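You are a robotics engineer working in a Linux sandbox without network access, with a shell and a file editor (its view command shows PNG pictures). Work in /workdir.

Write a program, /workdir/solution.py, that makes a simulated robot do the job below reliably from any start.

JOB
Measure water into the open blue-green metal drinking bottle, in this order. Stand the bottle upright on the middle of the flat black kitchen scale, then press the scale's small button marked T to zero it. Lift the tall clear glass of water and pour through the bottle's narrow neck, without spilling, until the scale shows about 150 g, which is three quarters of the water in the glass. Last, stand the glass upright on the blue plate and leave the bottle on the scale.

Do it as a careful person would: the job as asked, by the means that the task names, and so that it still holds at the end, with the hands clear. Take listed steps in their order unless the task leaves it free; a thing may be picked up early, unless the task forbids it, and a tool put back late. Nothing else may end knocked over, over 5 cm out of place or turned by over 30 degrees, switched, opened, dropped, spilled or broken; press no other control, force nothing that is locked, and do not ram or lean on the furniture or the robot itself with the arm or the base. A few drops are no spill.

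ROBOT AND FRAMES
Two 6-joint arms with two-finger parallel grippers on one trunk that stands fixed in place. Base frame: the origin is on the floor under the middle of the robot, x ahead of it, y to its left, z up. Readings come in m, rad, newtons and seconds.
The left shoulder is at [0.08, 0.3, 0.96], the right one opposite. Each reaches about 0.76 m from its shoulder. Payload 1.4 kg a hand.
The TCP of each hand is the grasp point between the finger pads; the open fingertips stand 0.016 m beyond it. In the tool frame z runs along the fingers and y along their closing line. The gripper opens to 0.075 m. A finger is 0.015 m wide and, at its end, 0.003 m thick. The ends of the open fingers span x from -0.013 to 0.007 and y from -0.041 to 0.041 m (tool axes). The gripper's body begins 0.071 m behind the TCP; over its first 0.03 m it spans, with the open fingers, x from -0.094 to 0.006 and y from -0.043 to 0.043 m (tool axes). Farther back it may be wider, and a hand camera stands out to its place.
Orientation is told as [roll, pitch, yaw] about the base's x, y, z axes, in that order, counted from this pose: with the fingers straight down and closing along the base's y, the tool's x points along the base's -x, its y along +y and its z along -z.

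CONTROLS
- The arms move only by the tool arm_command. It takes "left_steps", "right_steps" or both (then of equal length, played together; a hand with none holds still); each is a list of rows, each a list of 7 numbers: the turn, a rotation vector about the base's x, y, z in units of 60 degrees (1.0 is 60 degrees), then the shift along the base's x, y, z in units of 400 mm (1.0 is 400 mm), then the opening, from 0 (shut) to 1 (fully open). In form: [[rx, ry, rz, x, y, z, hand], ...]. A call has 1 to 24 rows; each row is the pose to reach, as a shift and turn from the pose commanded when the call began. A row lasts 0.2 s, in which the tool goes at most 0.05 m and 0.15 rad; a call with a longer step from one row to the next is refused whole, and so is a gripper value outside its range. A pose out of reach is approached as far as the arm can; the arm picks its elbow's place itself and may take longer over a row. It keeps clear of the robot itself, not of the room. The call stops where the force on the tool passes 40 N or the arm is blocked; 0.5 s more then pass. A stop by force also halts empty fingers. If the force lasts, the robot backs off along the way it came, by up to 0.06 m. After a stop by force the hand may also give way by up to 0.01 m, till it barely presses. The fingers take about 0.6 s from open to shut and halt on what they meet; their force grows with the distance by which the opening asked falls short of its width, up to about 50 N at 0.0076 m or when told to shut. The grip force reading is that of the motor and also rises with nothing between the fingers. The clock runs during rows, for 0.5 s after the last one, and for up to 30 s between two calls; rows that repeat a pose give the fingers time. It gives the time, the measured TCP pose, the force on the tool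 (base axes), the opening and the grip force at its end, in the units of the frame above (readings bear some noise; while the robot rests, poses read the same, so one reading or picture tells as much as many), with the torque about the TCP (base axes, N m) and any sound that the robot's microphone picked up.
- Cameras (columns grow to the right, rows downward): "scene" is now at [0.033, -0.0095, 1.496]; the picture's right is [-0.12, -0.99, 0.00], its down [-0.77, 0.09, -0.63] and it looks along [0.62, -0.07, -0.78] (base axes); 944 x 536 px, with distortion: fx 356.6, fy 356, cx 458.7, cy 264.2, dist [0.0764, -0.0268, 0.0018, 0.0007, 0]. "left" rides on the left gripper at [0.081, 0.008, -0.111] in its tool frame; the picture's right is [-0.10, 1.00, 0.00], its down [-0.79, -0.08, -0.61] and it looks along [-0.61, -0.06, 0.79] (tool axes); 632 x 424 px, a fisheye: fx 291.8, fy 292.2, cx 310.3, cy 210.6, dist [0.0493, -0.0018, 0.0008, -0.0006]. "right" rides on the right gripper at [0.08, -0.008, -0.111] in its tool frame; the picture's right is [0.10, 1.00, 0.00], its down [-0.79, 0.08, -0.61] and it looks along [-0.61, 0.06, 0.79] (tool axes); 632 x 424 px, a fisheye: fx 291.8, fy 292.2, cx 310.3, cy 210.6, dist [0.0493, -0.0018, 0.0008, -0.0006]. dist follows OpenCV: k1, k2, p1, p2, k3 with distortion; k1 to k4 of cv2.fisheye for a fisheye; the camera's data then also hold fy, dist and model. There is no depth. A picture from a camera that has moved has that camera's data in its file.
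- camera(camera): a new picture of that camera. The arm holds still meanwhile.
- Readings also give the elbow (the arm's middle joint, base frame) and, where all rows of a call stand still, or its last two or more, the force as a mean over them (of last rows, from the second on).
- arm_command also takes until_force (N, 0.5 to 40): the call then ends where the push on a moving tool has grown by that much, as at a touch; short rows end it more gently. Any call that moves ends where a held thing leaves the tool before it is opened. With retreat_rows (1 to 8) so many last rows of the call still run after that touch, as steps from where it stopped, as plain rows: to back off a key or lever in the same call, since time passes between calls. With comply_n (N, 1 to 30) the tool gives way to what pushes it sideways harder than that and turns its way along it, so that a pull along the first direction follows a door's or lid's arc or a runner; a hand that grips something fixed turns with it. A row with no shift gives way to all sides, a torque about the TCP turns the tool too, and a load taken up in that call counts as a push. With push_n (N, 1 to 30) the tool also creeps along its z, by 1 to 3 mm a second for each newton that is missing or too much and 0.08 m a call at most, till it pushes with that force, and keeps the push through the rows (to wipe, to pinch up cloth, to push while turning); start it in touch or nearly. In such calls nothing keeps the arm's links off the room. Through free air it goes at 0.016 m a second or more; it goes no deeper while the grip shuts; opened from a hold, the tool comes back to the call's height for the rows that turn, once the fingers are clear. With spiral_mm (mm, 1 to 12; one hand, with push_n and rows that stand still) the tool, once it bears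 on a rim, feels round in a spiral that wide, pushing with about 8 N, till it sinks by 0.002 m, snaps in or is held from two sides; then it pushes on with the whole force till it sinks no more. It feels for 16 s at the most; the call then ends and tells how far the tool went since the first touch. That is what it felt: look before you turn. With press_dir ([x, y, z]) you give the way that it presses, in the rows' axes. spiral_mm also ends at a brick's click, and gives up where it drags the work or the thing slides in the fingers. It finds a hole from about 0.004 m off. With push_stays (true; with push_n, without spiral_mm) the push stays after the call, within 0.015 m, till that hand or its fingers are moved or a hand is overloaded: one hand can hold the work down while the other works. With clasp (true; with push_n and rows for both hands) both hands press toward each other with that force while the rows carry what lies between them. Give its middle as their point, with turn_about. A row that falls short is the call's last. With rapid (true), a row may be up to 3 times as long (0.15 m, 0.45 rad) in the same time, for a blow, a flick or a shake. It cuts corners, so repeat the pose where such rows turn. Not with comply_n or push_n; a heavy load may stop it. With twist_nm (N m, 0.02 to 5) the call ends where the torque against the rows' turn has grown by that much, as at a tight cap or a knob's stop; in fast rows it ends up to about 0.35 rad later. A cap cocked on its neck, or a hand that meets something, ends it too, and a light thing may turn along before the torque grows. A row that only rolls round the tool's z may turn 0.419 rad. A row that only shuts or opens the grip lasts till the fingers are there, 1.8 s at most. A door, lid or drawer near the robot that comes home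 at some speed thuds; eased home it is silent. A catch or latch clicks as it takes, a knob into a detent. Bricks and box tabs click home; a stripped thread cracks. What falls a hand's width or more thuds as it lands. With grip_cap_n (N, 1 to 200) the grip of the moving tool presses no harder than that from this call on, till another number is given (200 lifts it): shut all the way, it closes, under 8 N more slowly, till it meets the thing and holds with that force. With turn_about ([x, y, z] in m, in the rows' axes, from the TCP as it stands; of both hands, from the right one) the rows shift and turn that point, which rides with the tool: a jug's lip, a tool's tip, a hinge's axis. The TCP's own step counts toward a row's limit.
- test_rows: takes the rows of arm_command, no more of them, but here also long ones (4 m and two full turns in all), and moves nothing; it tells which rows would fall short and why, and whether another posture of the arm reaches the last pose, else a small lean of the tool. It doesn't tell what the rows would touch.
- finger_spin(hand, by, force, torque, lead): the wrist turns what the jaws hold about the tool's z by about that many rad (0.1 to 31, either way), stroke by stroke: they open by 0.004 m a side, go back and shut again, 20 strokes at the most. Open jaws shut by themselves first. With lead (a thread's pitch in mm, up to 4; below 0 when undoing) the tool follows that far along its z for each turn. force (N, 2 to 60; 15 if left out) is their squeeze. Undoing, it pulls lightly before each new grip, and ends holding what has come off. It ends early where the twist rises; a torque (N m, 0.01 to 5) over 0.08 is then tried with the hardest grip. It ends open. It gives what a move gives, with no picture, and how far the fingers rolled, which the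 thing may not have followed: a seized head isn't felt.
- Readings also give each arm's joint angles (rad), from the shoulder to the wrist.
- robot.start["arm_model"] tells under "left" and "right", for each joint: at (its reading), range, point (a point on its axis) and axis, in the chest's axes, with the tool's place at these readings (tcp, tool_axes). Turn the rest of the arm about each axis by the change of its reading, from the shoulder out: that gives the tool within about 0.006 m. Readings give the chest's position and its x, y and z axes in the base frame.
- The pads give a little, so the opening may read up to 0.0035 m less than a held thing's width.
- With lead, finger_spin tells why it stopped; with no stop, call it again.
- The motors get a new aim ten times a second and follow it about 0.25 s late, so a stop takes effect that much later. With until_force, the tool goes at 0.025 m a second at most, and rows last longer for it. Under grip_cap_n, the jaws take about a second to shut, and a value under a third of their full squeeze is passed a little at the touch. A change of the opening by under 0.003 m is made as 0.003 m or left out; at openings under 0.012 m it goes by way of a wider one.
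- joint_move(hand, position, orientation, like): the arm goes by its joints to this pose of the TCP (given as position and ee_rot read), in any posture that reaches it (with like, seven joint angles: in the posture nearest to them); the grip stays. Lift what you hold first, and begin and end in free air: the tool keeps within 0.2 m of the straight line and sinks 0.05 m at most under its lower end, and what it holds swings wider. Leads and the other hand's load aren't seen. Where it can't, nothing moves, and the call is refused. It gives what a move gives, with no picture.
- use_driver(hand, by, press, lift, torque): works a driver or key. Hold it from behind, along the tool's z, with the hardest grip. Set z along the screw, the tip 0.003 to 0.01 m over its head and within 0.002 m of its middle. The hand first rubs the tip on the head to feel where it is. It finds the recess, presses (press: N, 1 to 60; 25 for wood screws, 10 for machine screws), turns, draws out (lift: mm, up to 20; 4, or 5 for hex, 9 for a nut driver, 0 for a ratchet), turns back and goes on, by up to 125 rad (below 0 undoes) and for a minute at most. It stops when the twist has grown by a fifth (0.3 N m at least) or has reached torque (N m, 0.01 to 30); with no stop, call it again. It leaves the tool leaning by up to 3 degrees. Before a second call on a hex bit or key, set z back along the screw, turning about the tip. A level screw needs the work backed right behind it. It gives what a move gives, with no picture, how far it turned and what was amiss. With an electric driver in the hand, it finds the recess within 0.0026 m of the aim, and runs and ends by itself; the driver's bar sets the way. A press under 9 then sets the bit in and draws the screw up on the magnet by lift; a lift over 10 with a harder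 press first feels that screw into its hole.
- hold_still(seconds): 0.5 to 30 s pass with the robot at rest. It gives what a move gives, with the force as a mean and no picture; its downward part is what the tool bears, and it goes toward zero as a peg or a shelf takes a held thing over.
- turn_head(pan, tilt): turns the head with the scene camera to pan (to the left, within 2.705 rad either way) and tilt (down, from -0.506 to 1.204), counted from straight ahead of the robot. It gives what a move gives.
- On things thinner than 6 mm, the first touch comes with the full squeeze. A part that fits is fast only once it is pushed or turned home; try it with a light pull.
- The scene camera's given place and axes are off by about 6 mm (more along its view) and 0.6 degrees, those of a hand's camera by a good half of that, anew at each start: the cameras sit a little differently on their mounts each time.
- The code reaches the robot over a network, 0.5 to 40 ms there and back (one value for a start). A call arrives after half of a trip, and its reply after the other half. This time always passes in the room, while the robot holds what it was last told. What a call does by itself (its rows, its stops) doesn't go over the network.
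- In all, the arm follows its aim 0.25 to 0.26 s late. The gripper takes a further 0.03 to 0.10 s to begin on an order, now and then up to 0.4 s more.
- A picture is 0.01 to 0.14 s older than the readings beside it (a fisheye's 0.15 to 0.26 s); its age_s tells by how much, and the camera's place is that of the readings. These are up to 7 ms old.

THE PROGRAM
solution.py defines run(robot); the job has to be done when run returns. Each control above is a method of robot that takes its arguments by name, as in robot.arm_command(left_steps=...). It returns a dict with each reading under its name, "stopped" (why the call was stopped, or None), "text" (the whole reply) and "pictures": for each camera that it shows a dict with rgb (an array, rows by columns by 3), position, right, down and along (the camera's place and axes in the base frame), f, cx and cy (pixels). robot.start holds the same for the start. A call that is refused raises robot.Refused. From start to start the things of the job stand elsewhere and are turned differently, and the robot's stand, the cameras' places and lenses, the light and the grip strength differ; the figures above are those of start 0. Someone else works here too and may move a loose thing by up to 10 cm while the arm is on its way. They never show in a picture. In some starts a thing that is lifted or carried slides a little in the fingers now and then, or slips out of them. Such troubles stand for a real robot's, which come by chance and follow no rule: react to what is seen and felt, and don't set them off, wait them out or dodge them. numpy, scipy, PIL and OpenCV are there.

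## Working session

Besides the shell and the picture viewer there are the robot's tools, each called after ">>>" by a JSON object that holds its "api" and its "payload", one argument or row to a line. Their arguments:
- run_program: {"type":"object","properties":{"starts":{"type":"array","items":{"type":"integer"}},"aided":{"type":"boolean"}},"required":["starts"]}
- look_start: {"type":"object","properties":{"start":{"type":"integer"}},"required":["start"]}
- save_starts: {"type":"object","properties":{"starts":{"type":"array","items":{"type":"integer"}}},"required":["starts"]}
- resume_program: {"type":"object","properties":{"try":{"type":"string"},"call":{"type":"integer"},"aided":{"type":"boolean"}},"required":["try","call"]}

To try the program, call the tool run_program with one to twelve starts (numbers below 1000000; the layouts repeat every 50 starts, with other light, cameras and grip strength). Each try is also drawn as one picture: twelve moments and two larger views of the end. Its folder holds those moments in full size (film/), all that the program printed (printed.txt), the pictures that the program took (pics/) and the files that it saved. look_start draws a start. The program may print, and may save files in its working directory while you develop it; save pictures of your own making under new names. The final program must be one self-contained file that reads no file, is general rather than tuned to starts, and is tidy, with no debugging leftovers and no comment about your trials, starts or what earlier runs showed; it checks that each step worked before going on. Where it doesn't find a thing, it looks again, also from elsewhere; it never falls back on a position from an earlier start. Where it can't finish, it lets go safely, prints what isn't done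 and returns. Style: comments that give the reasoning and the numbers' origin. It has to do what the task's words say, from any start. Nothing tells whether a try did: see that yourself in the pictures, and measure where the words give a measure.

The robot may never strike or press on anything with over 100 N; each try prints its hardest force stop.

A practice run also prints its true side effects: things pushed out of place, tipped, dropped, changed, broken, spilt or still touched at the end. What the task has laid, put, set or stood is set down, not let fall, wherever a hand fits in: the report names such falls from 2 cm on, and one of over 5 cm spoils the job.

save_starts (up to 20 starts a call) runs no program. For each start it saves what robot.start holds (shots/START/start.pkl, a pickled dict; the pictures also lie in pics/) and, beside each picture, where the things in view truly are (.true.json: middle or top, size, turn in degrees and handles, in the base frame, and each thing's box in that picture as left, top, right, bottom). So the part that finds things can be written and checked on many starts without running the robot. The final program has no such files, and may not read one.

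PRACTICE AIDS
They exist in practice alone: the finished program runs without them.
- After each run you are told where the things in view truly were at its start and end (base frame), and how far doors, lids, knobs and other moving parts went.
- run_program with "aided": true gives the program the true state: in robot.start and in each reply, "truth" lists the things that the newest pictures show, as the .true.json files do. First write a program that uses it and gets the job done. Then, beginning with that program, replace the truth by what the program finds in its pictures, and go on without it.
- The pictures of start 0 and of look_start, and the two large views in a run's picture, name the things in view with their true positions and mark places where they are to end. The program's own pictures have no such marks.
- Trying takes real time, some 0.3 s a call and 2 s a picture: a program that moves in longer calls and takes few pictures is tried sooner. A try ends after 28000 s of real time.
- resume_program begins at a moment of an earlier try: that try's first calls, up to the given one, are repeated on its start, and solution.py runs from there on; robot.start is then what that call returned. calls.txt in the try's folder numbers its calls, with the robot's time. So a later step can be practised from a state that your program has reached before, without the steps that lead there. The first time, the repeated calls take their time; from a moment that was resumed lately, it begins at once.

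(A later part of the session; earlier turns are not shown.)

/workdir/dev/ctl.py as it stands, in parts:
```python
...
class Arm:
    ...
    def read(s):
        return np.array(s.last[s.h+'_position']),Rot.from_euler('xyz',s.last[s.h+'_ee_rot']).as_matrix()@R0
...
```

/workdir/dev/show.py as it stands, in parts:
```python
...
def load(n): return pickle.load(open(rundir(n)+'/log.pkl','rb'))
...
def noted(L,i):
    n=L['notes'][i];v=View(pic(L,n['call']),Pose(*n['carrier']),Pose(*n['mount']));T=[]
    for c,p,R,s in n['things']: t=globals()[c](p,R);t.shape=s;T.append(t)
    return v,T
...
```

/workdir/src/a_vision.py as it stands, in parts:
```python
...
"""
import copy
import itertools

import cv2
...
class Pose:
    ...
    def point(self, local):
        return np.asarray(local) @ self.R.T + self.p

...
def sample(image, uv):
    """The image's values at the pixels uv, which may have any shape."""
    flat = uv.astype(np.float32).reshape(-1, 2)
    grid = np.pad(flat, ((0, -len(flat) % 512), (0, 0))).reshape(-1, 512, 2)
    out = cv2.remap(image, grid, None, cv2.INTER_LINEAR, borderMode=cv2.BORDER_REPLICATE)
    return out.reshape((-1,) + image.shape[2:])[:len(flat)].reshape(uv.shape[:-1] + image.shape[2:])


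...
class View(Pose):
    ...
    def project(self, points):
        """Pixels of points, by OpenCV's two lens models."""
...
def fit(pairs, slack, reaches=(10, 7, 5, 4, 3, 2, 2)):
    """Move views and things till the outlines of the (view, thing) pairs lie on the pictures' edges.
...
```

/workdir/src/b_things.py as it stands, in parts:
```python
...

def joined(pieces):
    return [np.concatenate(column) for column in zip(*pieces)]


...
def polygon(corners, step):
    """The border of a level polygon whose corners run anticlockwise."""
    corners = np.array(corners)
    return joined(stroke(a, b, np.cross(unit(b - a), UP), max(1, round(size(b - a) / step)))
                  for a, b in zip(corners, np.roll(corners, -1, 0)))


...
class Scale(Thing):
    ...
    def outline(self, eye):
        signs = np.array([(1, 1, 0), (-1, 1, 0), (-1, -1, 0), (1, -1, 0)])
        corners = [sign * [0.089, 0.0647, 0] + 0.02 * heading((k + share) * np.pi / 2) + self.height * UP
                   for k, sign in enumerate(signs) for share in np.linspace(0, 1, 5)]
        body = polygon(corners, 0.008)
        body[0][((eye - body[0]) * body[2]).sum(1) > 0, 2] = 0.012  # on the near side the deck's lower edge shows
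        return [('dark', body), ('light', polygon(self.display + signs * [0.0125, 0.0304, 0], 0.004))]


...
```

```bash
cd /workdir && cat src/f_job.py; cat src/z_dev.py; cat src/zz_exp.py
```

```text
# ---------------------------------------------------------------- the job

HEAD_POSES = ((0, 0.8), (0.35, 0.9), (-0.35, 0.9), (0, 0.6), (0, 1.05))
PITCH = 12 * DEG  # nearly level for reach, yet steep enough to keep the hand's camera off the worktop
DEPTH = 0.008  # the pads close this far past a round thing's axis, so the squeeze cannot drive it out


class Job:
    def __init__(self, robot):
        self.robot = robot
        self.left, self.right = Arm(robot, 'left'), Arm(robot, 'right')
        self.scale, self.bottle, self.glass, self.plate = self.things = Scale(), Bottle(), Glass(), Plate()
        self.head_mount = Pose()

    # ------------------------------------------------------------ seeing

    def scene(self):
        return View(self.robot.camera(camera='scene')['pictures']['scene'], None, self.head_mount)

    def prepare(self):
        """Take both hands up and back, where they neither hide nor threaten anything."""
        for arm in (self.left, self.right):
            pose = arm.pose()
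            arm.go(Pose([0.26, 0.36 * arm.sign, COUNTER + 0.14], pose.R), 0.04, FREE)
            arm.park()
            arm.calibrate()
        self.robot.turn_head(pan=HEAD_POSES[0][0], tilt=HEAD_POSES[0][1])

    def survey(self):
        view = self.scene()
        seen = [thing for thing in self.things if thing.locate(view, np.array([0.6, 0, COUNTER]), (0.32, 0.55))]
        # The things' known sizes correct the head camera's stated height and tilt.
        stated = Pose(view.p, view.R)
        shares = fit([(view, thing) for thing in seen],
                     {view: [0.006] * 3 + [0.01] * 3, **{thing: [0.05, 0.05] + thing.slack[2:] for thing in seen}},
                     (4, 3, 2, 2))
        self.head_mount = stated.inverse() * view.lens
        note('survey', view, seen, shares)  #DBG
        for thing in self.things:
            if thing not in seen:
                self.find(thing)

    def find(self, thing):
        """Find a thing on the worktop afresh, if need be with the head turned other ways."""
        for pan, tilt in HEAD_POSES:
            self.robot.turn_head(pan=pan, tilt=tilt)
            if thing.locate(self.scene(), np.array([0.6, 0, COUNTER]), (0.32, 0.55)):
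                self.robot.turn_head(pan=HEAD_POSES[0][0], tilt=HEAD_POSES[0][1])
                return
        raise Trouble(f'the {thing.name} is not to be seen standing')

    def still_there(self, thing, view=None):
        """Follow a thing in the head camera. Tells whether it shows within 12 mm of where it was."""
        view, before = view or self.scene(), thing.p.copy()
        seen = thing.locate(view, before, (0.13, 0.13))
        note('there', view, [thing], thing.dbg)  #DBG
        return seen and size(thing.p - before) < 0.012

    def sight(self, arm, thing, others=(), span=12):
        """Learn from the hand's camera where the hand is beside a thing. Tells whether that showed."""
        view = arm.look()
        view.aim([thing], span)
        slack = {view: [0.012] * 3 + [0.03] * 3, **{other: other.slack for other in others}}
        others = [copy.deepcopy(other) for other in others]
        slack = {view: [0.012] * 3 + [0.03] * 3, **{other: other.slack for other in others}}
        shares = fit([(view, each) for each in [thing] + others], slack, (14, 10, 7, 5, 3, 2, 2))
        if shares[0] >= thing.least:
            arm.learn(view)
        note('sight', view, [thing] + others, shares, arm)  #DBG
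        return shares[0] >= thing.least

    # ------------------------------------------------------------ taking and setting down

    def others(self, thing):
        return [other for other in self.things if other is not thing]

    def pick(self, arm, thing):
        """Take a standing thing from the side."""
        def stand_off(yaw, back):
            return Pose(thing.p + (thing.grip_height + 0.2 * back) * UP + (DEPTH - back) * heading(yaw), attitude(yaw, PITCH))

        def cost(yaw):
            poses = [stand_off(yaw, back) for back in (0, 0.06, 0.12)]
            return abs(yaw - straight) + sum(arm.strain(pose) + crowding(pose, self.others(thing)) for pose in poses)

        straight = arm.toward(thing.p)
        yaw = min(straight + np.arange(-75, 76, 15) * DEG, key=cost)
        print('pick', thing.name, 'yaw off', round((yaw - straight) / DEG), 'cost', round(cost(yaw), 2))  #DBG
        for back, span in ((0.125, 60), (0.125, 16), (0.075, 16), (0.04, 12), (0, 12)):
            arm.go(stand_off(yaw, back), 0.01 if span > 20 else 0.003, FREE if span > 20 else CAREFUL)
            if not self.sight(arm, thing, [self.bottle] if thing is self.glass else [], span):
                raise Trouble('lost sight')
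        arm.go(stand_off(yaw, 0), 0.002)
        arm.grip(0.0)
        if abs(arm.reading('opening') - 2 * thing.radius) > 0.006:
            raise Trouble('missed')
        arm.load, arm.hold = thing, arm.pose().inverse() * Pose(thing.p, turn(yaw * UP))
        self.check_hold(arm, True)

    def check_hold(self, arm, fresh=False):
        """See how the load sits in the fingers."""
        view, thing = arm.look(), arm.load
        # The pads centre it and keep its axis square to their closing line.
        axis = unit(arm.hold.R[:, 2] * [1, 0, 1])
        arm.hold = Pose(arm.hold.p * [1, 0, 1], np.array([np.cross(Y, axis), Y, axis]).T)
        thing.become(view * arm.hold)
        trial = copy.deepcopy(thing)
        share = fit([(view, trial)], {trial: [0.005] * 3 + [0.05] * 3}, (10, 7, 5, 3, 2, 2))[0]
        note('hold', view, [trial], [share], arm)  #DBG

    def carry(self, arm, foot, yaw, within=0.005, stride=0.06):
        return arm.go(Pose(foot, turn(yaw * UP)) * arm.hold.inverse(), within, CAREFUL, stride)

    def lift(self, arm):
        thing = arm.load
        self.carry(arm, thing.p + 0.045 * UP, bearing(thing.R[:, 0]), 0.008, 0.02)
        self.check_hold(arm)

    def set_down(self, arm, base, spot):
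        """Stand the load on a spot given in the frame of the base."""
        thing = arm.load
        straight = arm.toward(base.point(spot))
        yaw = straight
        self.carry(arm, base.point(spot) + 0.03 * UP, yaw)
        self.check_hold(arm)
        view = self.scene()
        self.still_there(base, view)
        trial = copy.deepcopy(thing)
        share = fit([(view, trial)], {trial: [0.008] * 3 + [0.03] * 3})[0]
        note('over', view, [trial], [share], arm)  #DBG
        target = Pose(base.point(spot), turn(yaw * UP)) * arm.hold.inverse()
        stalled = 0
        for _ in range(25):
            shift, spin = arm.miss(target)
            before = arm.pose().p[2]
            arm.step(np.r_[shift[:2], -0.006], spin)
            print(f'  down {arm.miss(target)[0][2] * -1000:.1f}', arm.reading('contact_force'), end='')  #DBG
            stalled = stalled + 1 if before - arm.pose().p[2] < 0.002 else 0
            if stalled >= 4 and arm.miss(target)[0][2] > -0.015:
                break
        note('down', self.scene(), [thing], [], arm)  #DBG
        arm.load = None
        arm.grip(1.0)
        thing.become(Pose(base.point(spot)))
        pose = arm.pose()
        arm.go(pose.shifted(0.11 * (0.2 * UP - heading(yaw))), 0.01, CAREFUL, 0.04)

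    # ------------------------------------------------------------ the scale

    def press_button(self):
        arm, tip = self.left, np.array([0.002, 0, 0.016])

        def over(R, height):
            return Pose(self.scale.point(self.scale.button) + height * UP - R @ tip, R)

        def cost(choice):
            yaw, down, roll = choice
            pose = over(attitude(straight + yaw, down, roll), 0)
            return (abs(yaw) + abs(down - 55 * DEG) + 0.2 * abs(roll) + arm.strain(pose.shifted(0.02 * UP))
                    + 2 * crowding(pose, [self.bottle, self.glass]))

        straight = arm.toward(self.scale.point(self.scale.button))
        yaw, down, roll = choice = min(itertools.product(np.array([-20, 0, 20]) * DEG, np.arange(25, 66, 10) * DEG,
                                                         np.arange(-90, 91, 45) * DEG), key=cost)
        print('press', np.array(choice) / DEG, round(cost(choice), 2))  #DBG
        R = attitude(straight + yaw, down, roll)
        arm.jaws = 0.0
        arm.go(over(R, 0.07).shifted(-0.06 * heading(straight + yaw)), 0.015, FREE)
        for height, span in ((0.06, 40), (0.03, 12), (0.018, 8)):
            arm.go(over(R, height), 0.003)
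            self.sight(arm, self.scale, [self.bottle], span)
        stalled = 0
        for _ in range(14):
            shift, spin = arm.miss(over(R, 0))
            before = arm.pose().p[2]
            arm.step(np.r_[shift[:2], -0.005], spin)
            print(f'  down {arm.miss(over(R, 0))[0][2] * -1000:.1f}', end='')  #DBG
            stalled = stalled + 1 if before - arm.pose().p[2] < 0.0015 else 0
            if stalled >= 3 and arm.miss(over(R, 0))[0][2] > -0.006:
                break
        self.sight(arm, self.scale, [self.bottle], 8)  #DBG
        arm.go(over(R, 0.05), 0.01)
        arm.go(over(R, 0.09).shifted(-0.08 * heading(straight + yaw)), 0.02, FREE)

    def watch(self):
        """Hold the left camera where it sees the display, the bottle and the pour side by side."""
        arm = self.left
        line = arm.toward(self.bottle.p)
        lens = self.bottle.p * [1, 1, 0] + (COUNTER + 0.19) * UP - 0.25 * heading(line + 8 * DEG)
        # Rolled on its side, the camera's wide angle runs upright and it looks 37 degrees left of the fingers.
        R = attitude(line - 30 * DEG, 10 * DEG, -90 * DEG)
        target = Pose(lens - R @ arm.mount.p, R)
        print('watch', target.p - self.bottle.p, arm.strain(target))  #DBG
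        arm.go(target, 0.01, FREE)
        self.sight(arm, self.scale, [self.bottle], 40)

    # ------------------------------------------------------------ pouring

    def pour_pose(self, yaw, spin, tilt):
        """The tool's pose for a tilt of the glass, whose lip nears the mouth as the tilt grows."""
        R = turn(yaw * UP) @ turn(-tilt * X) @ turn(-spin * UP)
        far = ramp(tilt, 56 * DEG, 25 * DEG)
        height = (0.013 + 0.014 * np.cos(tilt)) / np.sin(max(tilt, 55 * DEG))
        lip = (self.bottle.point(self.bottle.height * UP) + (height + 0.005 * far) * UP
               - (0.008 + 0.07 * far) * heading(yaw + 90 * DEG) - 0.06 * far * heading(yaw))
        local = self.glass.radius * heading(90 * DEG + spin) + self.glass.height * UP
        return Pose(lip - R @ local, R) * self.right.hold.inverse()

    def pour(self):
        arm = self.right
        straight = arm.toward(self.bottle.p)

        def cost(choice):
            return 0.5 * sum(np.abs(choice)) + sum(arm.strain(self.pour_pose(straight + choice[0], choice[1], tilt * DEG))
                                                   for tilt in (30, 56, 82))

        turn_by, spin = choice = min(itertools.product(np.arange(-10, 21, 5) * DEG, np.arange(0, 21, 10) * DEG), key=cost)
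        yaw = straight + turn_by
        print('pour', np.array(choice) / DEG, cost(choice))  #DBG
        for tilt in (15, 30, 45, 55, 60, 63, 66, 69, 72, 75, 77, 79, 80, 81):
            arm.go(self.pour_pose(yaw, spin, tilt * DEG), 0.002 if tilt > 50 else 0.006, CAREFUL, 0.06)
            view = arm.look()
            trial = copy.deepcopy(self.scale)
            shares = fit([(view, self.bottle), (view, trial)], {view: [0.006] * 3 + [0.02] * 3, trial: [.003, .003, 0, 0, 0, .02]})
            arm.learn(view)
            note(f'tilt{tilt}', view, [self.bottle, trial], shares, arm)  #DBG
            self.sight(self.left, self.scale, [self.bottle], 4)
            note('scene', self.scene(), [self.glass], [], arm)  #DBG
        for tilt in (65, 45, 20, 0):
            arm.go(self.pour_pose(yaw, spin, tilt * DEG), 0.006, CAREFUL, 0.06)
        self.sight(self.left, self.scale, [self.bottle], 4)

    def do(self):
        self.prepare()
        self.survey()
        self.pick(self.left, self.bottle)
        self.lift(self.left)
        self.set_down(self.left, self.scale, self.scale.pan)
        self.still_there(self.bottle)
        self.press_button()
        self.watch()
        self.still_there(self.glass)
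        self.pick(self.right, self.glass)
        self.lift(self.right)
        self.pour()
        self.left.park()
        self.set_down(self.right, self.plate, 0.006 * UP - 0.01 * heading(self.right.toward(self.plate.p)) @ self.plate.R)
        self.right.park()


def run(robot):
    Job(robot).do()


# ================================================================ development only
import pickle, traceback, os, time
np.set_printoptions(precision=1, suppress=True, linewidth=200)
NOTES, CALLS = [], []
NAMES = {'bottle': 'drinking bottle', 'glass': 'tall glass', 'scale': 'kitchen scale', 'blue plate': 'side plate'}
def _pack(r):
    r = dict(r)
    if r.get('pictures'):
        r['pictures'] = {k: {**p, 'rgb': cv2.imencode('.png', p['rgb'], [cv2.IMWRITE_PNG_COMPRESSION, 1])[1]} for k, p in r['pictures'].items()}
    return r
def _unpack(r):
    r = dict(r)
    if r.get('pictures'):
        r['pictures'] = {k: {**p, 'rgb': cv2.imdecode(p['rgb'], 1)} for k, p in r['pictures'].items()}
    return r
def true_foot(thing, call=-1):
    c = [t for t in (CALLS[call][2].get('truth') or []) if t['name'] == NAMES.get(getattr(thing, 'name', ''))]
    if not c: return None
    t = min(c, key=lambda t: size(np.array(t['centre']) - thing.p))
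    return np.array(t['centre']), t.get('tilt')
def note(tag, view, things, shares, arm=None):
    k = max(i for i, c in enumerate(CALLS) if c[0] == 'camera')
    NOTES.append(dict(tag=tag, call=k, cam=CALLS[k][1]['camera'], carrier=(view.p.copy(), view.R.copy()), mount=(view.mount.p, view.mount.R),
                      things=[(type(t).__name__, t.p.copy(), t.R.copy(), t.shape.copy()) for t in things],
                      hold=(arm.hold.p, arm.hold.R) if arm is not None and arm.hold is not None else None))
    o = f'{len(NOTES) - 1} c{k} {tag} {np.round(shares, 2).tolist()}'
    if arm is not None: o += f' err{arm.error[:3] * 1000}{arm.error[3:] / DEG}'
    for t in things:
        tr = true_foot(t, k)
        if tr: o += f' {t.name[:2]}{(t.point(t.height / 2 * UP) - tr[0]) * 1000}' + (f't{t.tilt / DEG:.1f}/{tr[1]}' if tr[1] or t.tilt > .005 else '')
    print(o.replace('  ', ' ').replace('  ', ' '))
class Recorder:
    def __init__(self, robot, old=None, upto=0):
        self.robot, self.old, self.upto = robot, old, upto
        self.Refused = robot.Refused if robot else KeyError
        self.start = _unpack(old[0][2]) if old else robot.start
        CALLS.append(('start', {}, _pack(self.start)))
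    def __getattr__(self, name):
        def call(**kw):
            k = len(CALLS)
            if k <= self.upto:
                assert self.old[k][0] == name, (k, self.old[k][0], name)
                CALLS.append(self.old[k]); return _unpack(self.old[k][2])
            t0 = time.time(); r = getattr(self.robot, name)(**kw); r['wall'] = time.time() - t0
            CALLS.append((name, kw, _pack(r)))
            if r.get('stopped'): print(f'c{k} STOPPED', r['stopped'])
            return r
        return call
_run = run
def run(robot):
    old, upto = None, 0
    if REPLAY: old, upto = pickle.load(open(f'/workdir/runs/{REPLAY[0]}/log.pkl', 'rb'))['calls'], REPLAY[1]
    try: _run(Recorder(robot, old, upto))
    except SystemExit: pass
    except Exception: print(traceback.format_exc()[-700:])
    finally:
        pickle.dump(dict(calls=CALLS, notes=NOTES), open('log.pkl', 'wb')); print('calls', len(CALLS))
import time
def exp_pose(self, yaw, spin, tilt, back, height):
    R = turn(yaw * UP) @ turn(-tilt * X) @ turn(-spin * UP)
    far = ramp(tilt, 56 * DEG, 25 * DEG)
    lip = (self.bottle.point(self.bottle.height * UP) + (height + 0.01 * far) * UP
           - (back + 0.07 * far) * heading(yaw + 90 * DEG) - 0.06 * far * heading(yaw))
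    local = self.glass.radius * heading(90 * DEG + spin) + self.glass.height * UP
    return Pose(lip - R @ local, R) * self.right.hold.inverse()
def exp_watch(self):
    arm = self.left; arm.jaws = 1.0
    line = arm.toward(self.bottle.p) - 25 * DEG
    lens = self.bottle.p * [1, 1, 0] + (COUNTER + 0.17) * UP - 0.21 * heading(line)
    R = attitude(line - 30 * DEG, 0 * DEG, -90 * DEG)
    arm.go(arm.pose().shifted([-0.03, 0.06, 0]), .02, FREE)
    arm.go(Pose(lens - R @ arm.mount.p, R), 0.01, FREE)
    self.sight(arm, self.scale, [self.bottle], 40)
def snap(self, tag):
    note(tag, View(self.robot.camera(camera='left')['pictures']['left'], self.left.pose(), self.left.mount), [self.scale, self.glass], [])
def rlook(self, tag):
    arm = self.right; view = arm.look(); trial = copy.deepcopy(self.scale)
    shares = fit([(view, self.bottle), (view, trial)], {view: [0.006] * 3 + [0.02] * 3, trial: [.003, .003, 0, 0, 0, .02]})
    arm.learn(view); note(tag, view, [self.bottle, trial], shares, arm)
def pour(self):
    arm = self.right; exp_watch(self)
    yaw, spin = arm.toward(self.bottle.p) + 0 * DEG, -25 * DEG
    P = lambda t: exp_pose(self, yaw, spin, t * DEG, 0.003, 0.028)
    for t in (15, 35, 56, 61):
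        arm.go(P(t), 0.002 if t > 50 else 0.006, CAREFUL, 0.06); rlook(self, f'r{t}')
    snap(self, 'l61')
    for t in (66, 69, 74, 78, 80):
        arm.step(*arm.miss(P(t)), speed=.06)
        for i in range(2): snap(self, f'l{t}'); time.sleep(.5)
        rlook(self, f'r{t}'); snap(self, f'l{t}')
    arm.go(P(95), .005); self.robot.hold_still(seconds=2); snap(self, 'l95')
    arm.go(P(60), .01); snap(self, 'end')
    raise SystemExit
Job.pour = pour
```

```bash
cd /workdir && cat dev/lib.py dev/show.py dev/lip.py dev/glyph.py dev/t_plan.py dev/t_survey.py; cat runs/008_start1/printed.txt | cut -c1-220; ls runs/008_start1 | head -20; nproc; free -g
```

```text
import glob,pickle,json,sys,time
for f in sorted(glob.glob('/workdir/src/[a-y]_*.py')): exec(compile(open(f).read(),f,'exec'))
sys.path.insert(0,'/workdir/dev')
from mont import mont
np.set_printoptions(precision=3,suppress=True,linewidth=200)
def draw(view,things,scale=2,crop=None,text=''):
    im=cv2.resize((np.clip(view.rgb/255,0,1)**.8*255).astype(np.uint8)[...,::-1],None,fx=scale,fy=scale,interpolation=cv2.INTER_CUBIC);A=[]
    for th in things:
        for _,kind,_,_,uv,m in view.trace(th):
            off,w=view.edges(kind,uv,m,2);A.append(uv)
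            for p,o,x in zip(uv,off,w):
                cv2.circle(im,tuple((((p+.5)*scale-.5)*4).round().astype(int)),4,(0,255,0) if x>0 and abs(o)<1.2 else(0,0,255),-1,cv2.LINE_AA,2)
    if crop:
        A=np.concatenate(A) if A else np.zeros((1,2));c=((A.min(0)+A.max(0))/2*scale).astype(int);w,h=crop
        x=int(np.clip(c[0]-w//2,0,im.shape[1]-w));y=int(np.clip(c[1]-h//2,0,im.shape[0]-h));im=im[y:y+h,x:x+w].copy()
    cv2.putText(im,text,(5,im.shape[0]-8),0,.6,(0,255,255),1)
    return im
import sys;sys.path.insert(0,'/workdir/dev')
from lib import *
import os
def rundir(n): return glob.glob(f'/workdir/runs/{int(n):03d}_*')[0]
def load(n): return pickle.load(open(rundir(n)+'/log.pkl','rb'))
def pic(L,k):
    p=L['calls'][k][2]['pictures'][L['calls'][k][1]['camera']];return {**p,'rgb':cv2.imdecode(p['rgb'],1)}
def noted(L,i):
    n=L['notes'][i];v=View(pic(L,n['call']),Pose(*n['carrier']),Pose(*n['mount']));T=[]
    for c,p,R,s in n['things']: t=globals()[c](p,R);t.shape=s;T.append(t)
    return v,T
if __name__=='__main__':
    cols,scale=int(sys.argv[1]),float(sys.argv[2]);o=[];cache={}
    for a in sys.argv[3:]:   # run:note[r]
        r,i=a.split(':');L=cache.setdefault(r,None) or load(r);cache[r]=L;raw=i.endswith('r');i=int(i.rstrip('r'))
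        v,T=noted(L,i);tx=f"{a} {L['notes'][i]['tag']}"
        if v.fisheye: o.append(draw(v,[] if raw else T,1,None,tx))
        else:
            im=draw(v,[] if raw else T,2);c=(v.project(np.mean([t.p for t in T],0)+[0,0,.06])*2).astype(int)
            x=int(np.clip(c[0]-316,0,im.shape[1]-632));y=int(np.clip(c[1]-212,0,im.shape[0]-424));im=im[y:y+424,x:x+632].copy();cv2.putText(im,tx,(5,415),0,.6,(0,255,255),1);o.append(im)
    mont(o,cols,scale=scale)
import sys;sys.path.insert(0,'/workdir/dev')
from show import *
def disp(v,sc,k=3):
    gy,gx=np.meshgrid(np.arange(34,-34,-1/k)/1000,np.arange(15,-15,-1/k)/1000)
    return np.clip(sample(v.rgb,v.project(sc.point(sc.display+np.stack([gx,gy,0*gx],-1)))),0,255).astype(np.uint8)[...,::-1]
def lipview(L,i,W=400,H=420,mm=.3):
    v,T=noted(L,i);c=T[0].point(T[0].pan+[0,0,.185]);d=unit((c-v.lens.p)*[1,1,0]);r=np.cross(d,UP)
    gx,gy=np.meshgrid((np.arange(W)-W*.4)*mm/1000,(H/2-np.arange(H))*mm/1000)
    im=cv2.remap(v.rgb,v.project(c+gx[...,None]*r+gy[...,None]*UP).astype(np.float32),None,cv2.INTER_CUBIC)
    im=(np.clip(im/255,0,1)**.7*255).astype(np.uint8)[...,::-1].copy();D=disp(v,T[0],2);im[-D.shape[0]:,:D.shape[1]]=D
    cv2.putText(im,f"{i} {L['notes'][i]['tag']}",(5,20),0,.6,(0,0,255),1);return im
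if __name__=='__main__':
    L=load(sys.argv[1]);mont([lipview(L,int(i)) for i in sys.argv[2:]],4)
    print([round(c[2].get('wall',0),1) for c in L['calls'][123:]])
import sys;sys.path.insert(0,'dev')
from show import *
LAB={8:{36:0,39:0,45:101,48:35,51:62,54:102,57:111,60:126,63:176,66:175,68:142,13:124,14:124},9:{30:0,32:3,34:249,35:152,37:239,40:140,45:164},
10:{31:0,33:4,35:10,36:16,39:37,40:54,43:84,44:96,47:119,51:141,53:204,42:83,46:119,50:141}}
class Disp(Pose):
    def outline(s,eye): return [('light',polygon(np.array([(1,1,0),(-1,1,0),(-1,-1,0),(1,-1,0)])*[0.0125,0.0304,0],0.002))]
S=[]
for r,d in LAB.items():
    L=load(r)
    for i,val in d.items():
        v,T=noted(L,i);sc=[t for t in T if isinstance(t,Scale)][0];D=Disp(sc.point(sc.display),sc.R)
        sh=fit([(v,D)],{D:[.005]*3+[.05]*3},(8,5,3,2,2))[0]
        gy,gx=np.meshgrid(np.arange(30,-30.01,-.25)/1000,np.arange(12,-12.01,-.25)/1000)
        g=sample(v.rgb.mean(2),v.project(D.point(np.stack([gx,gy,0*gx],-1))));lo,hi=np.percentile(g,[2,70]);ink=np.clip((hi-g)/(hi-lo),0,1)
        S.append((val,ink));c=np.flatnonzero(ink[8:-8,8:-8].max(0)>.5)+8;rr=np.flatnonzero(ink[5:-5,c[0]:c[0]+40].max(1)>.5)+5
        print(val,round(sh,2),c[0]/4-30,c[-1]/4-30,rr[0]/4-12,rr[-1]/4-12,end=' | ')
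pickle.dump(S,open('dev/glyphs.pkl','wb'));mont([np.dstack([((1-s[1])*255).astype(np.uint8)]*3) for s in S],6)
import pickle
L=pickle.load(open('runs/006_start0/log.pkl','rb'));print('\nmax elbow',max(l['read']['right_joint angles'][3] for l in L if l['read']))
import sys;sys.path.insert(0,'dev')
from lib import *
class Rb: pass
class Stop(Exception): pass
def stop(*a,**k): raise Stop
for s in (0,4,6,10,11,17,19,29,32,33,37,39):
    r=Rb();r.start=pickle.load(open(f'shots/{s}/start.pkl','rb'));j=Job(r)
    T={t['name']:t for t in json.load(open(f'shots/{s}/pics/000_scene.true.json'))['things']}
    for th,n in((j.scale,'kitchen scale'),(j.bottle,'drinking bottle'),(j.glass,'tall glass')): th.p=np.r_[T[n]['centre'][:2],.91]
    j.plate.p=j.scale.p+[.125,-.19,0];print('---',s,j.scale.p,j.glass.p);t0=time.time()
    for a in(j.left,j.right): a.go=stop;a.mount=Pose([.08,0,-.111])
    def tr(f,*a):
        try: f(*a)
        except Stop: pass
    tr(j.pick,j.left,j.bottle);j.bottle.p=j.scale.point(j.scale.pan);tr(j.press_button);tr(j.watch);tr(j.pick,j.right,j.glass)
    j.right.hold=Pose([DEPTH,0,.097],attitude(0,PITCH)).inverse();tr(j.pour);print(round(time.time()-t0,1),'s')
import sys;sys.path.insert(0,'dev')
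from lib import *
for s in range(40):
    st=pickle.load(open(f'shots/{s}/start.pkl','rb'));v=View(st['pictures']['scene'])
    T=json.load(open(f'shots/{s}/pics/000_scene.true.json'))['things'];o=f'{s:2d}';t0=time.time();TH=[]
    for cls,n in((Scale,'kitchen scale'),(Bottle,'drinking bottle'),(Glass,'tall glass'),(Plate,'side plate')):
        th=cls();ok=th.locate(v,np.array([.6,0,COUNTER]),(.32,.55));c=[np.array(t['centre'][:2]) for t in T if t['name']==n]
        if ok: TH.append((th,c))
        if cls is Glass or not ok: o+=f' {th.dbg}'
    sh=fit([(v,t) for t,_ in TH],{v:[.006]*3+[.01]*3,**{t:[.05,.05]+t.slack[2:] for t,_ in TH}},(4,3,2,2))
    for (th,c),x in zip(TH,sh):
        e=min([th.p[:2]-x for x in c],key=size)*1000 if c else np.array([999,999])
        o+=f' | {x:.2f} {e[0]:3.0f} {e[1]:3.0f}'+(f' L{th.shape[0]*1000:.0f}' if len(th.shape) else '')
    print(o,f'{time.time()-t0:.1f}s')
left mount 0.97 [-3.8  1.9  2.2] [-0.1 -0.2  0.1]
right mount 0.97 [ 0.6  2.3 -2.4] [ 0.2 -0.1 -0.1]
0 c12 survey [0.88, 0.82, 0.86, 0.94] bo[3.4 1.5 0.5] gl[4.8 2.3 0. ] bl[5.7 1.7 0. ]
pick bottle yaw off 0 cost 0.06
1 c16 sight [0.97] err[-3. 8.3 4.9][-3.9 -2.7 0.2] bo[3.4 1.5 0.5]
2 c20 sight [0.95] err[-1.9 4.8 6.5][-3.7 -2.6 -0.2] bo[3.4 1.5 0.5]
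3 c24 sight [0.89] err[-2.9 3.3 7.9][-3.5 -2.6 -0.3] bo[3.4 1.5 0.5]
4 c27 sight [0.66] err[-3.7 2.4 7.3][-3.2 -2.8 -0.7] bo[3.4 1.5 0.5]
5 c30 sight [0.65] err[-6.3 4.5 9.6][-4.8 -3. -1.5] bo[3.4 1.5 0.5]
6 c36 hold [0.68] err[-6.3 4.5 9.6][-4.8 -3. -1.5] bo[ 0.1 2.2 -0.5]t1.3/1
7 c41 hold [0.7] err[-6.3 4.5 9.6][-4.8 -3. -1.5] bo[1. 2.6 0.1]t1.8/1
8 c47 hold [0.77] err[-6.3 4.5 9.6][-4.8 -3. -1.5] bo[0.3 3. 1.2]t1.3/1
9 c48 there [0.75, 0.37] sc[4.8 2.3 0. ]
10 c48 over [0.47] err[-6.3 4.5 9.6][-4.8 -3. -1.5] bo[-0.6 2.4 3.7]t0.3/1
  down 24.2 [-10.9   7.9  -4.7]  down 18.3 [-4.8  2.6 -0.1]  down 12.5 [ 6.8 -3.7  1. ]  down 4.2 [-7.2  4.3 -2.2]  down 2.7 [ 8.6 -5.6  1.1]  down 1.9 [ 0.8 -0.6  0.6]  down 1.9 [-2.1  0.6 -0.4]  down 1.9 [ 6.4 -3.6  1.
12 c62 there [0.77, 0.24] bo[3.9 1.9 0.5]
press [ 0. 45.  0.] 0.19
13 c68 sight [0.77, 0.6] err[-4.5 -2.4 5.5][-2.3 -1.1 1.2] sc[4.8 2.3 0. ] bo[1.4 3.1 0.5]
14 c73 sight [0.78, 0.7] err[-2. -1.9 5.9][-2.4 -1.1 1.5] sc[4.8 2.3 0. ] bo[0.2 3.3 0.5]
15 c78 sight [0.67, 0.57] err[-1.7 -2.1 6. ][-2.7 -1. 1.6] sc[4.8 2.3 0. ] bo[6.2 3.1 0.5]
  down 16.1  down 12.2  down 8.1  down 2.4  down 1.7  down 1.0  down -0.316 c87 sight [0.44, 0.44] err[-1.7 -2.1 6. ][-2.7 -1. 1.6] sc[4.8 2.3 0. ] bo[6.4 4.3 0.5]
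watch [-0.1  0.   0.2] 0.00042295809942783735
17 c94 sight [0.56, 0.92] err[-6.9 -0.9 2.5][-3. -3. 0.2] sc[4.8 2.3 0. ] bo[ 4.9 -2.3 0.5]
18 c95 there [0.81, 0.3] gl[4.9 2.3 0. ]
pick glass yaw off 0 cost 0.24
19 c98 sight [0.88, 0.9] err[ 0.4 1.2 10.1][-4.6 -2.9 0.3] gl[4.9 2.3 0. ] bo[10. 1.2 0.5]
20 c102 sight [0.9, 0.87] err[-1.9 2.9 9.4][-4.6 -3.2 1.3] gl[4.9 2.3 0. ] bo[6.1 2. 0.5]
21 c106 sight [0.74, 0.87] err[-4. 0.9 9.9][-4.5 -2.9 1. ] gl[4.9 2.3 0. ] bo[4.8 2.1 0.5]
22 c109 sight [0.56, 0.88] err[-4. 1.2 9.9][-4.4 -2.9 1.1] gl[4.9 2.3 0. ] bo[4.4 2. 0.5]
23 c112 sight [0.6, 0.94] err[-2.7 0.2 10.4][-4.5 -2.7 1. ] gl[4.9 2.3 0. ] bo[6. 2.1 0.5]
24 c115 hold [0.75] err[-2.7 0.2 10.4][-4.5 -2.7 1. ] gl[7.4 3.2 0.7]t2.2/0
25 c122 hold [0.71] err[-2.7 0.2 10.4][-4.5 -2.7 1. ] gl[6.8 1.9 2.3]t3.2/2
pour [0. 0.] 0.03516859014586486
26 c127 tilt15 [0.9, 0.25] err[-2.5 1.6 9.8][-4.8 -3.2 0.9] bo[3.9 1.9 0.5] sc[4.4 2.3 0. ]
27 c129 sight [0.55, 0.94] err[-6.9 0.6 1.5][-3.5 -3.3 0.1] sc[4.8 2.3 0. ] bo[ 5.2 -2.4 0.5]
28 c130 scene [] err[-2.5 1.6 9.8][-4.8 -3.2 0.9] gl[3.5 0.5 1.1]t14.1/14
29 c134 tilt30 [0.81, 0.59] err[-2.6 2.1 11.6][-5. -2.8 1. ] bo[3.9 1.9 0.5] sc[5.2 1.5 0. ]
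30 c136 sight [0.58, 0.98] err[-6.9 0.7 1.3][-3.6 -3.3 0.1] sc[4.8 2.3 0. ] bo[ 5.4 -2.5 0.5]
31 c137 scene [] err[-2.6 2.1 11.6][-5. -2.8 1. ] gl[3.4 1.2 0.1]t30.1/30
32 c141 tilt45 [0.78, 0.59] err[-1.7 2.5 10.6][-4.7 -2.1 1.2] bo[3.9 1.9 0.5] sc[4. 1.6 0. ]
33 c143 sight [0.55, 0.92] err[-8.1 -0.2 -0.6][-4.1 -3.9 0.6] sc[4.8 2.3 0. ] bo[ 6.2 -3.3 0.5]
34 c144 scene [] err[-1.7 2.5 10.6][-4.7 -2.1 1.2] gl[3.2 0.8 1.2]t45.4/45
35 c149 tilt55 [0.88, 0.55] err[-1.4 3.5 11. ][-4.6 -1.8 1.3] bo[3.9 1.9 0.5] sc[4.6 2.5 0. ]
36 c151 sight [0.55, 0.92] err[-9.4 -1.7 -1. ][-4. -4.2 1.3] sc[4.8 2.3 0. ] bo[ 6.6 -3.3 0.5]
37 c152 scene [] err[-1.4 3.5 11. ][-4.6 -1.8 1.3] gl[ 4.2 1.3 -0.7]t55.5/56
38 c156 tilt60 [0.82, 0.58] err[-1.5 3.8 11. ][-4.6 -1.7 1.4] bo[3.9 1.9 0.5] sc[4.8 2.5 0. ]
39 c158 sight [0.59, 0.72] err[-9. -2. -3.2][-4.2 -4.6 1.5] sc[4.8 2.3 0. ] bo[ 6.5 -2.5 0.5]
40 c159 scene [] err[-1.5 3.8 11. ][-4.6 -1.7 1.4] gl[ 4.5 1.4 -0.4]t60.2/60
41 c162 tilt63 [0.92, 0.59] err[-1.6 4.3 12.6][-4.7 -1.6 1.3] bo[3.9 1.9 0.5] sc[4.9 2.9 0. ]
42 c164 sight [0.58, 0.87] err[-9.7 -0.4 -2.9][-4.6 -4.8 1.4] sc[4.8 2.3 0. ] bo[ 7.2 -3. 0.5]
43 c165 scene [] err[-1.6 4.3 12.6][-4.7 -1.6 1.3] gl[ 4.2 1.5 -0.2]t62.8/63
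44 c168 tilt66 [0.87, 0.64] err[-1.5 4.2 12.1][-4.8 -1.7 1.2] bo[3.9 1.9 0.5] sc[5. 2.3 0. ]
45 c170 sight [0.58, 0.81] err[-9.7 -0.2 -3.1][-4.7 -4.9 1.4] sc[4.8 2.3 0. ] bo[ 7.4 -3. 0.5]
46 c171 scene [] err[-1.5 4.2 12.1][-4.8 -1.7 1.2] gl[3.7 2.7 1.2]t66.0/66
47 c174 tilt69 [0.9, 0.65] err[-1.9 4.4 11.7][-4.7 -1.8 1.1] bo[3.9 1.9 0.5] sc[4.8 2.2 0. ]
48 c176 sight [0.59, 0.83] err[-10. -0.1 -3.4][-4.8 -4.9 1.5] sc[4.8 2.3 0. ] bo[ 7.5 -2.8 0.5]
49 c177 scene [] err[-1.9 4.4 11.7][-4.7 -1.8 1.1] gl[ 4.4 2.6 -0.1]t69.3/69
50 c180 tilt72 [0.9, 0.65] err[-2.1 4.8 11.4][-4.7 -1.7 1.1] bo[3.9 1.9 0.5] sc[4.7 2.1 0. ]
51 c182 sight [0.59, 0.87] err[-9.9 -0.3 -3.6][-4.8 -5. 1.5] sc[4.8 2.3 0. ] bo[ 7.5 -2.8 0.5]
52 c183 scene [] err[-2.1 4.8 11.4][-4.7 -1.7 1.1] gl[4.4 2.1 0.3]t71.9/72
53 c188 tilt75 [0.88, 0.65] err[-2. 4.8 11.6][-4.6 -1.8 1.1] bo[3.9 1.9 0.5] sc[4.8 2.3 0. ]
54 c190 sight [0.57, 0.84] err[-9.8 0.1 -3.5][-4.9 -4.9 1.5] sc[4.8 2.3 0. ] bo[ 7.3 -2.7 0.5]
55 c191 scene [] err[-2. 4.8 11.6][-4.6 -1.8 1.1] gl[ 4. 2.3 -0.5]t75.4/76
56 c194 tilt77 [0.8, 0.66] err[-2.2 4.8 12. ][-4.6 -1.8 1. ] bo[3.9 1.9 0.5] sc[4.7 2.2 0. ]
57 c196 sight [0.57, 0.91] err[-10. -0.9 -2.9][-4.5 -4.9 1.5] sc[4.8 2.3 0. ] bo[ 7.5 -3.4 0.5]
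58 c197 scene [] err[-2.2 4.8 12. ][-4.6 -1.8 1. ] gl[ 4.4 2.8 -0.7]t76.7/77
59 c200 tilt79 [0.81, 0.66] err[-2.2 4.9 12. ][-4.7 -1.7 1. ] bo[3.9 1.9 0.5] sc[4.9 2.3 0. ]
60 c202 sight [0.59, 0.83] err[-9.5 -1.2 -3.6][-4.5 -4.8 1.6] sc[4.8 2.3 0. ] bo[ 7.1 -2.9 0.5]
61 c203 scene [] err[-2.2 4.9 12. ][-4.7 -1.7 1. ] gl[ 3.6 2.1 -1.1]t78.8/79
62 c207 tilt80 [0.68, 0.66] err[-2.2 5.2 12.4][-4.7 -1.7 0.9] bo[3.9 1.9 0.5] sc[4.8 2.2 0. ]
63 c209 sight [0.6, 0.72] err[-11.8 -1.7 -2.7][-4.2 -5.5 1.6] sc[4.8 2.3 0. ] bo[ 8.4 -3.9 0.5]
64 c210 scene [] err[-2.2 5.2 12.4][-4.7 -1.7 0.9] gl[ 4.3 2.1 -1.7]t80.5/81
65 c212 tilt81 [0.76, 0.63] err[-2.2 5.4 12.6][-4.8 -1.6 0.8] bo[3.9 1.9 0.5] sc[4.9 2.4 0. ]
66 c214 sight [0.59, 0.72] err[-12. -2.2 -2.6][-4. -5.6 1.6] sc[4.8 2.3 0. ] bo[ 8.4 -4.1 0.5]
67 c215 scene [] err[-2.2 5.4 12.6][-4.8 -1.6 0.8] gl[ 4.3 2.1 -1.7]t80.5/81
68 c226 sight [0.56, 0.92] err[-7.3 0.7 0.2][-3.9 -3.7 0.5] sc[4.8 2.3 0. ] bo[ 5.6 -3. 0.5]
69 c233 hold [0.23] err[-2.2 5.4 12.6][-4.8 -1.6 0.8] gl[8. 6.3 4.2]t1.0/1
70 c234 there [0.5, 0.15] bl[5.9 1.7 0. ]
71 c234 over [0.2] err[-2.2 5.4 12.6][-4.8 -1.6 0.8] gl[10.2 6.8 11.1]t0.5/1
  down 29.5 [-5.8 -0.3 -2.7]  down 26.6 [-5.3  0.7 -2.7]  down 21.4 [ 3.3  1.3 -0.5]  down 16.0 [ 0.3  0.4 -1.6]  down 8.9 [ 6.7  2.2 -0.4]  down 4.2 [-6.3 -1.3 -1.7]  down 5.1 [ 2.4  0.7 -0.8]  down 4.6 [-1.6  0.  -2.1]
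calls 252
calls.txt
film
film.png
log.pkl
pics
printed.txt
solution.py
2
               total        used        free      shared  buff/cache   available
Mem:               3           0           3           0           0           3
Swap:              0           0           0
```

View /workdir/pics/m.png

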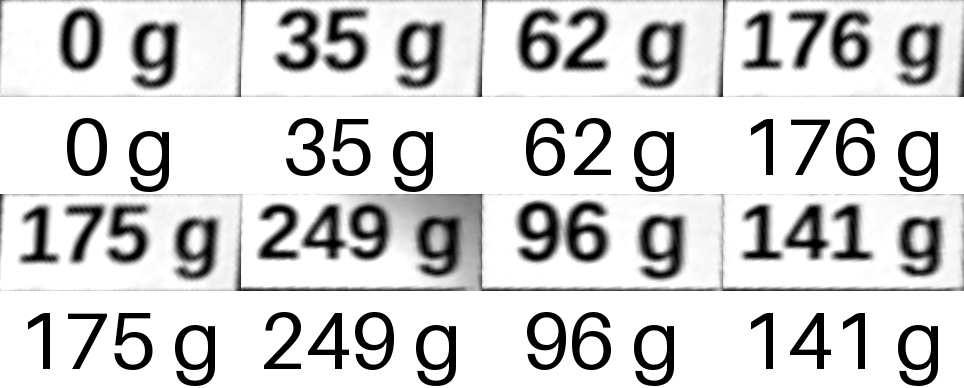

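```bash
cd /workdir && cat > dev/mkfont.py <<'EOF'
import pickle,numpy as np,cv2,sys
sys.path.insert(0,'dev');from mont import mont
S=pickle.load(open('dev/glyphs.pkl','rb'))
K=4 # oversampling ; cell = 10 cols x 14 rows, space 5 cols, g 11
def norm(ink):
    g=1-ink*.8;bg=cv2.GaussianBlur(cv2.dilate(g,np.ones((25,25))),(0,0),6);return np.clip((1-g/bg)/.8,0,1).astype(np.float32)
def layout(n,s=1):
    k=1 if n<3 else .9;W=10*n+16
    # template px -> sample px
    sx=1.22*k*4/K;sy=1.5*k*4/K
    return np.array([[sx,0,120-sx*(W*K-1)/2],[0,sy,48-(10.8*k)*4]],np.float32),W
S=[(v,norm(i)) for v,i in S];A=[layout(len(str(v)))[0] for v,_ in S]
for it in range(6):
    acc={}
    for (v,i),a in zip(S,A):
        t=str(v);W=10*len(t)+16;w=cv2.warpAffine(i,a,(W*K,14*K),flags=cv2.INTER_LINEAR|cv2.WARP_INVERSE_MAP)
        for j,c in enumerate(t): acc.setdefault(c,[]).append(w[:,10*K*j:10*K*(j+1)])
        acc.setdefault('g',[]).append(w[:,-11*K:])
    G={c:np.median(x,0) if len(x)>2 else np.mean(x,0) for c,x in acc.items()}
    cs=[]
    for j,(v,i) in enumerate(S):
        T=np.hstack([G[c] for c in str(v)]+[np.zeros((14*K,5*K)),G['g']]).astype(np.float32)
        c,A[j]=cv2.findTransformECC(T,i,A[j].copy(),cv2.MOTION_AFFINE,(3,30,1e-4),None,3);cs.append(c)
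print(np.round(cs,2))
for n in(1,2,3):
    a=np.array([a for a,(v,_) in zip(A,S) if len(str(v))==n]);W=10*n+16
    c=(a@np.array([(W*K-1)/2,(14*K-1)/2,1])-[120,48])/4
    print(n,'col mm',a[:,0,0].mean()*K/4,a[:,0,0].std(),'row mm',a[:,1,1].mean()*K/4,a[:,1,1].std(),'shear',a[:,0,1].std(),a[:,1,0].std(),'centre',c.mean(0),c.std(0))
line=np.hstack([G[c] for c in '0123456789g']).astype(np.float32);line=line+1.0*(line-cv2.GaussianBlur(line,(0,0),4))
sm=cv2.resize(line,None,fx=1/K,fy=1/K,interpolation=cv2.INTER_AREA)
for r in sm: print(''.join(' +#'[int(x>.3)+int(x>.62)] for x in r).rstrip())
EOF
python3 dev/mkfont.py
```

```text
[1.   1.   1.   1.   1.   1.   1.   1.   1.   1.   1.   0.91 0.99 1.
 1.   0.99 0.99 0.99 0.98 0.98 1.   1.   1.   1.   1.   1.   1.   1.
 1.   1.   1.   1.   0.99 0.99]
1 col mm 1.1959438 0.007899896 row mm 1.4515605 0.021751843 shear 0.032056168 0.0025591329 centre [-0.10178417 -0.46372433] [0.04359588 0.26902549]
2 col mm 1.2017264 0.0076203914 row mm 1.4512472 0.018146643 shear 0.034691308 0.004593521 centre [-0.015479   -0.44718149] [0.06884014 0.24611947]
3 col mm 1.1140431 0.007043846 row mm 1.3572762 0.023678528 shear 0.036783554 0.003067904 centre [-0.04043761 -0.39851333] [0.10095876 0.24385427]
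    ++         +        ++        ++          ++    +++++++     ++     ++++  ++    ++++      ++++
  ######    ####+    +######+  +######+     +###   ########   ######+ +########  +######+  +######
 ##+  ##+  #####+   +##+  ### +##+  ###     ####   ##+       ###  +#+       ###  ##+  +##  ##+  ###
 ##   +##  +  ##+    +    +##       +##    ##+##   ##        ##            +##   ##   +## +##   +##   ########
 ##   +##     ##+         ##+      +##    ##  ##   ######+  +##+###+       ##    +##++##  +##   +##  ###  +###
+##   +##     ##+       +###     ####    ##   ##  +###+#### +#######+     ##+     #####+   ###++###  ##+   ###
+##   +##     ##+      ###+        +##+ +#+   ##        +## +##   +##    +##     ##+  ###   #######  ##    ###
+##   +##     ##      ###           +## #########+       ## +##   +##    ##+    ###   +##+      +## +##    ##+
 ##   ##+     ##     ##+      ###   ### +++++###+ +##   ###  ##   ###   +##     ###   +##+ #+   ##+  ##+  +##+
 #######   ######## #########  #######+      +##  +#######   +######    ###     +#######+  #######   +#######+
  +###+   +######## +#######+   +###+        +#+    +###+     +###+     +#+       +####     +###+      +++ ##+
                                                                                                      +    ##+
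                                                                                                     ########
                                                                                                       +##+
```

```bash
cd /workdir && python3 dev/mkfont.py | tail -14 > /tmp/font.txt && python3 - <<'EOF'
font=open('/tmp/font.txt').read().rstrip('\n')
open('/workdir/src/c_display.py','w').write('''# ---------------------------------------------------------------- the scale's display

# The display's type: 10 columns to a digit, in cells of 1.2 x 1.45 mm.
TYPE = """\\
'''+font+'''"""


@functools.cache
def numeral(grams):
    """The ink of a reading, centred on 56 x 21 mm at two pixels to the mm."""
    ink = np.array([[' +#'.index(c) for c in row.ljust(111)] for row in TYPE.splitlines()], np.float32)
    digits = [ink[:, 10 * int(digit):][:, :10] for digit in str(grams)]
    line = np.hstack(digits + [0 * ink[:, :5], ink[:, 100:]])
    wide, high = np.array([2.4, 2.9]) * (0.928 if grams > 99 else 1)  # three digits are shrunk to fit
    place = np.array([[wide, 0, 56 - wide * (line.shape[1] - 1) / 2], [0, high, 21 - high * 6.5]])
    return cv2.GaussianBlur(cv2.warpAffine(line, place, (113, 43)), (0, 0), 0.8)


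class Display(Pose):
    def outline(self, eye):
        return [('light', polygon(CORNERS * [0.0125, 0.0304, 0], 0.002))]


def read_display(view, scale):
    """The grams that the scale shows, or None where they cannot be made out."""
    display = Display(scale.point(scale.display), scale.R)
    if fit([(view, display)], {display: [0.005] * 3 + [0.05] * 3}, (10, 7, 5, 3, 2, 2))[0] < 0.6:
        return None
    x, y = np.mgrid[23:-24:-1, 58:-59:-1] * 0.0005
    grey = sample(view.rgb.mean(2), view.project(display.point(np.stack([x + 0.0004, y, 0 * x], -1))))
    ink = 1 - grey / cv2.GaussianBlur(cv2.dilate(grey, np.ones((11, 11))), (0, 0), 3)  # shadows divide out
    scores = [cv2.matchTemplate(ink, numeral(grams), cv2.TM_CCOEFF_NORMED).max() for grams in range(300)]
    read_display.dbg = np.sort(scores)[::-1][:2]  #DBG
    return int(np.argmax(scores)) if max(scores) > 0.8 else None


''')
import re
p='/workdir/src/a_vision.py';s=open(p).read();s=s.replace('import copy\n','import copy\nimport functools\n');open(p,'w').write(s)
p='/workdir/src/b_things.py';s=open(p).read()
s=s.replace("        signs = np.array([(1, 1, 0), (-1, 1, 0), (-1, -1, 0), (1, -1, 0)])\n","").replace('enumerate(signs)','enumerate(CORNERS)').replace('self.display + signs *','self.display + CORNERS *')
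s=s.replace("def joined(pieces)","CORNERS = np.array([(1, 1, 0), (-1, 1, 0), (-1, -1, 0), (1, -1, 0)])\n\n\ndef joined(pieces)")
open(p,'w').write(s)
EOF
cat > dev/t_disp.py <<'EOF'
import sys;sys.path.insert(0,'dev')
from show import *
LAB={8:{36:0,39:0,45:101,48:35,51:62,54:102,57:111,60:126,63:176,66:175,68:142,13:124,14:124,15:124,17:0},9:{30:0,32:3,34:249,35:152,37:239,40:140,45:164},
10:{31:0,33:4,35:10,36:16,39:37,40:54,43:84,44:96,47:119,51:141,53:204,42:83,46:119,50:141}}
rng=np.random.default_rng(0)
for r,d in LAB.items():
    L=load(r)
    for i,val in d.items():
        v,T=noted(L,i);sc=[t for t in T if isinstance(t,Scale)][0];o=f'{val}:';rgb=v.rgb
        for blur,noise in((0,0),(1.0,5),(1.5,8)):
            v.rgb=(cv2.GaussianBlur(rgb,(0,0),blur) if blur else rgb)+rng.normal(0,noise,rgb.shape).astype(np.float32)
            read_display.dbg=[0,0];t0=time.time();g=read_display(v,sc);o+=f' {"ok" if g==val else g} {read_display.dbg[0]:.2f}/{read_display.dbg[0]-read_display.dbg[1]:.3f}'
        print(o,f'{time.time()-t0:.2f}s')
EOF
python3 dev/t_disp.py
```

```text
0: ok 0.97/0.040 ok 0.96/0.038 ok 0.94/0.035 0.14s
0: ok 0.96/0.038 ok 0.96/0.039 ok 0.93/0.037 0.15s
101: ok 0.96/0.030 ok 0.95/0.028 ok 0.91/0.028 0.15s
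35: ok 0.96/0.036 ok 0.96/0.031 ok 0.92/0.024 0.16s
62: ok 0.95/0.022 ok 0.95/0.019 ok 0.92/0.023 0.17s
102: ok 0.96/0.029 ok 0.95/0.029 ok 0.92/0.026 0.15s
111: ok 0.96/0.079 ok 0.95/0.070 ok 0.91/0.060 0.15s
126: ok 0.96/0.021 ok 0.95/0.016 ok 0.91/0.012 0.15s
176: ok 0.96/0.022 ok 0.95/0.018 ok 0.91/0.014 0.15s
175: ok 0.96/0.027 ok 0.95/0.016 ok 0.91/0.014 0.16s
142: ok 0.97/0.058 ok 0.96/0.051 ok 0.92/0.039 0.16s
124: ok 0.86/0.063 ok 0.87/0.063 ok 0.85/0.061 0.15s
124: ok 0.95/0.063 ok 0.96/0.062 ok 0.95/0.054 0.16s
124: ok 0.93/0.066 ok 0.94/0.063 ok 0.92/0.053 0.15s
0: ok 0.97/0.039 ok 0.97/0.037 ok 0.94/0.037 0.15s
0: ok 0.97/0.046 ok 0.97/0.040 ok 0.94/0.038 0.15s
3: ok 0.96/0.054 ok 0.96/0.044 ok 0.93/0.036 0.17s
249: ok 0.96/0.026 ok 0.95/0.029 ok 0.90/0.020 0.16s
152: ok 0.96/0.023 ok 0.96/0.022 ok 0.91/0.019 0.16s
239: ok 0.96/0.025 ok 0.95/0.027 ok 0.91/0.026 0.15s
140: ok 0.95/0.030 ok 0.95/0.027 ok 0.88/0.028 0.15s
164: None 0.46/0.003 None 0.48/0.004 ok 0.89/0.014 0.15s
0: ok 0.97/0.041 ok 0.97/0.036 ok 0.94/0.035 0.14s
4: ok 0.97/0.143 ok 0.96/0.131 ok 0.93/0.117 0.16s
10: ok 0.97/0.037 ok 0.96/0.033 ok 0.93/0.029 0.15s
16: ok 0.96/0.025 ok 0.96/0.021 ok 0.94/0.020 0.15s
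37: ok 0.96/0.039 ok 0.96/0.037 ok 0.94/0.035 0.15s
54: ok 0.96/0.032 ok 0.96/0.028 ok 0.93/0.026 0.15s
84: ok 0.97/0.020 ok 0.97/0.020 ok 0.94/0.019 0.14s
96: ok 0.96/0.024 ok 0.96/0.021 ok 0.94/0.018 0.15s
119: ok 0.96/0.026 ok 0.96/0.026 ok 0.92/0.021 0.14s
141: ok 0.97/0.080 ok 0.96/0.069 ok 0.92/0.056 0.14s
204: ok 0.97/0.029 ok 0.96/0.027 ok 0.91/0.023 0.15s
83: ok 0.97/0.025 ok 0.95/0.018 ok 0.89/0.014 0.14s
119: ok 0.97/0.028 ok 0.95/0.021 ok 0.89/0.022 0.15s
141: ok 0.97/0.066 ok 0.94/0.061 ok 0.89/0.054 0.16s
```

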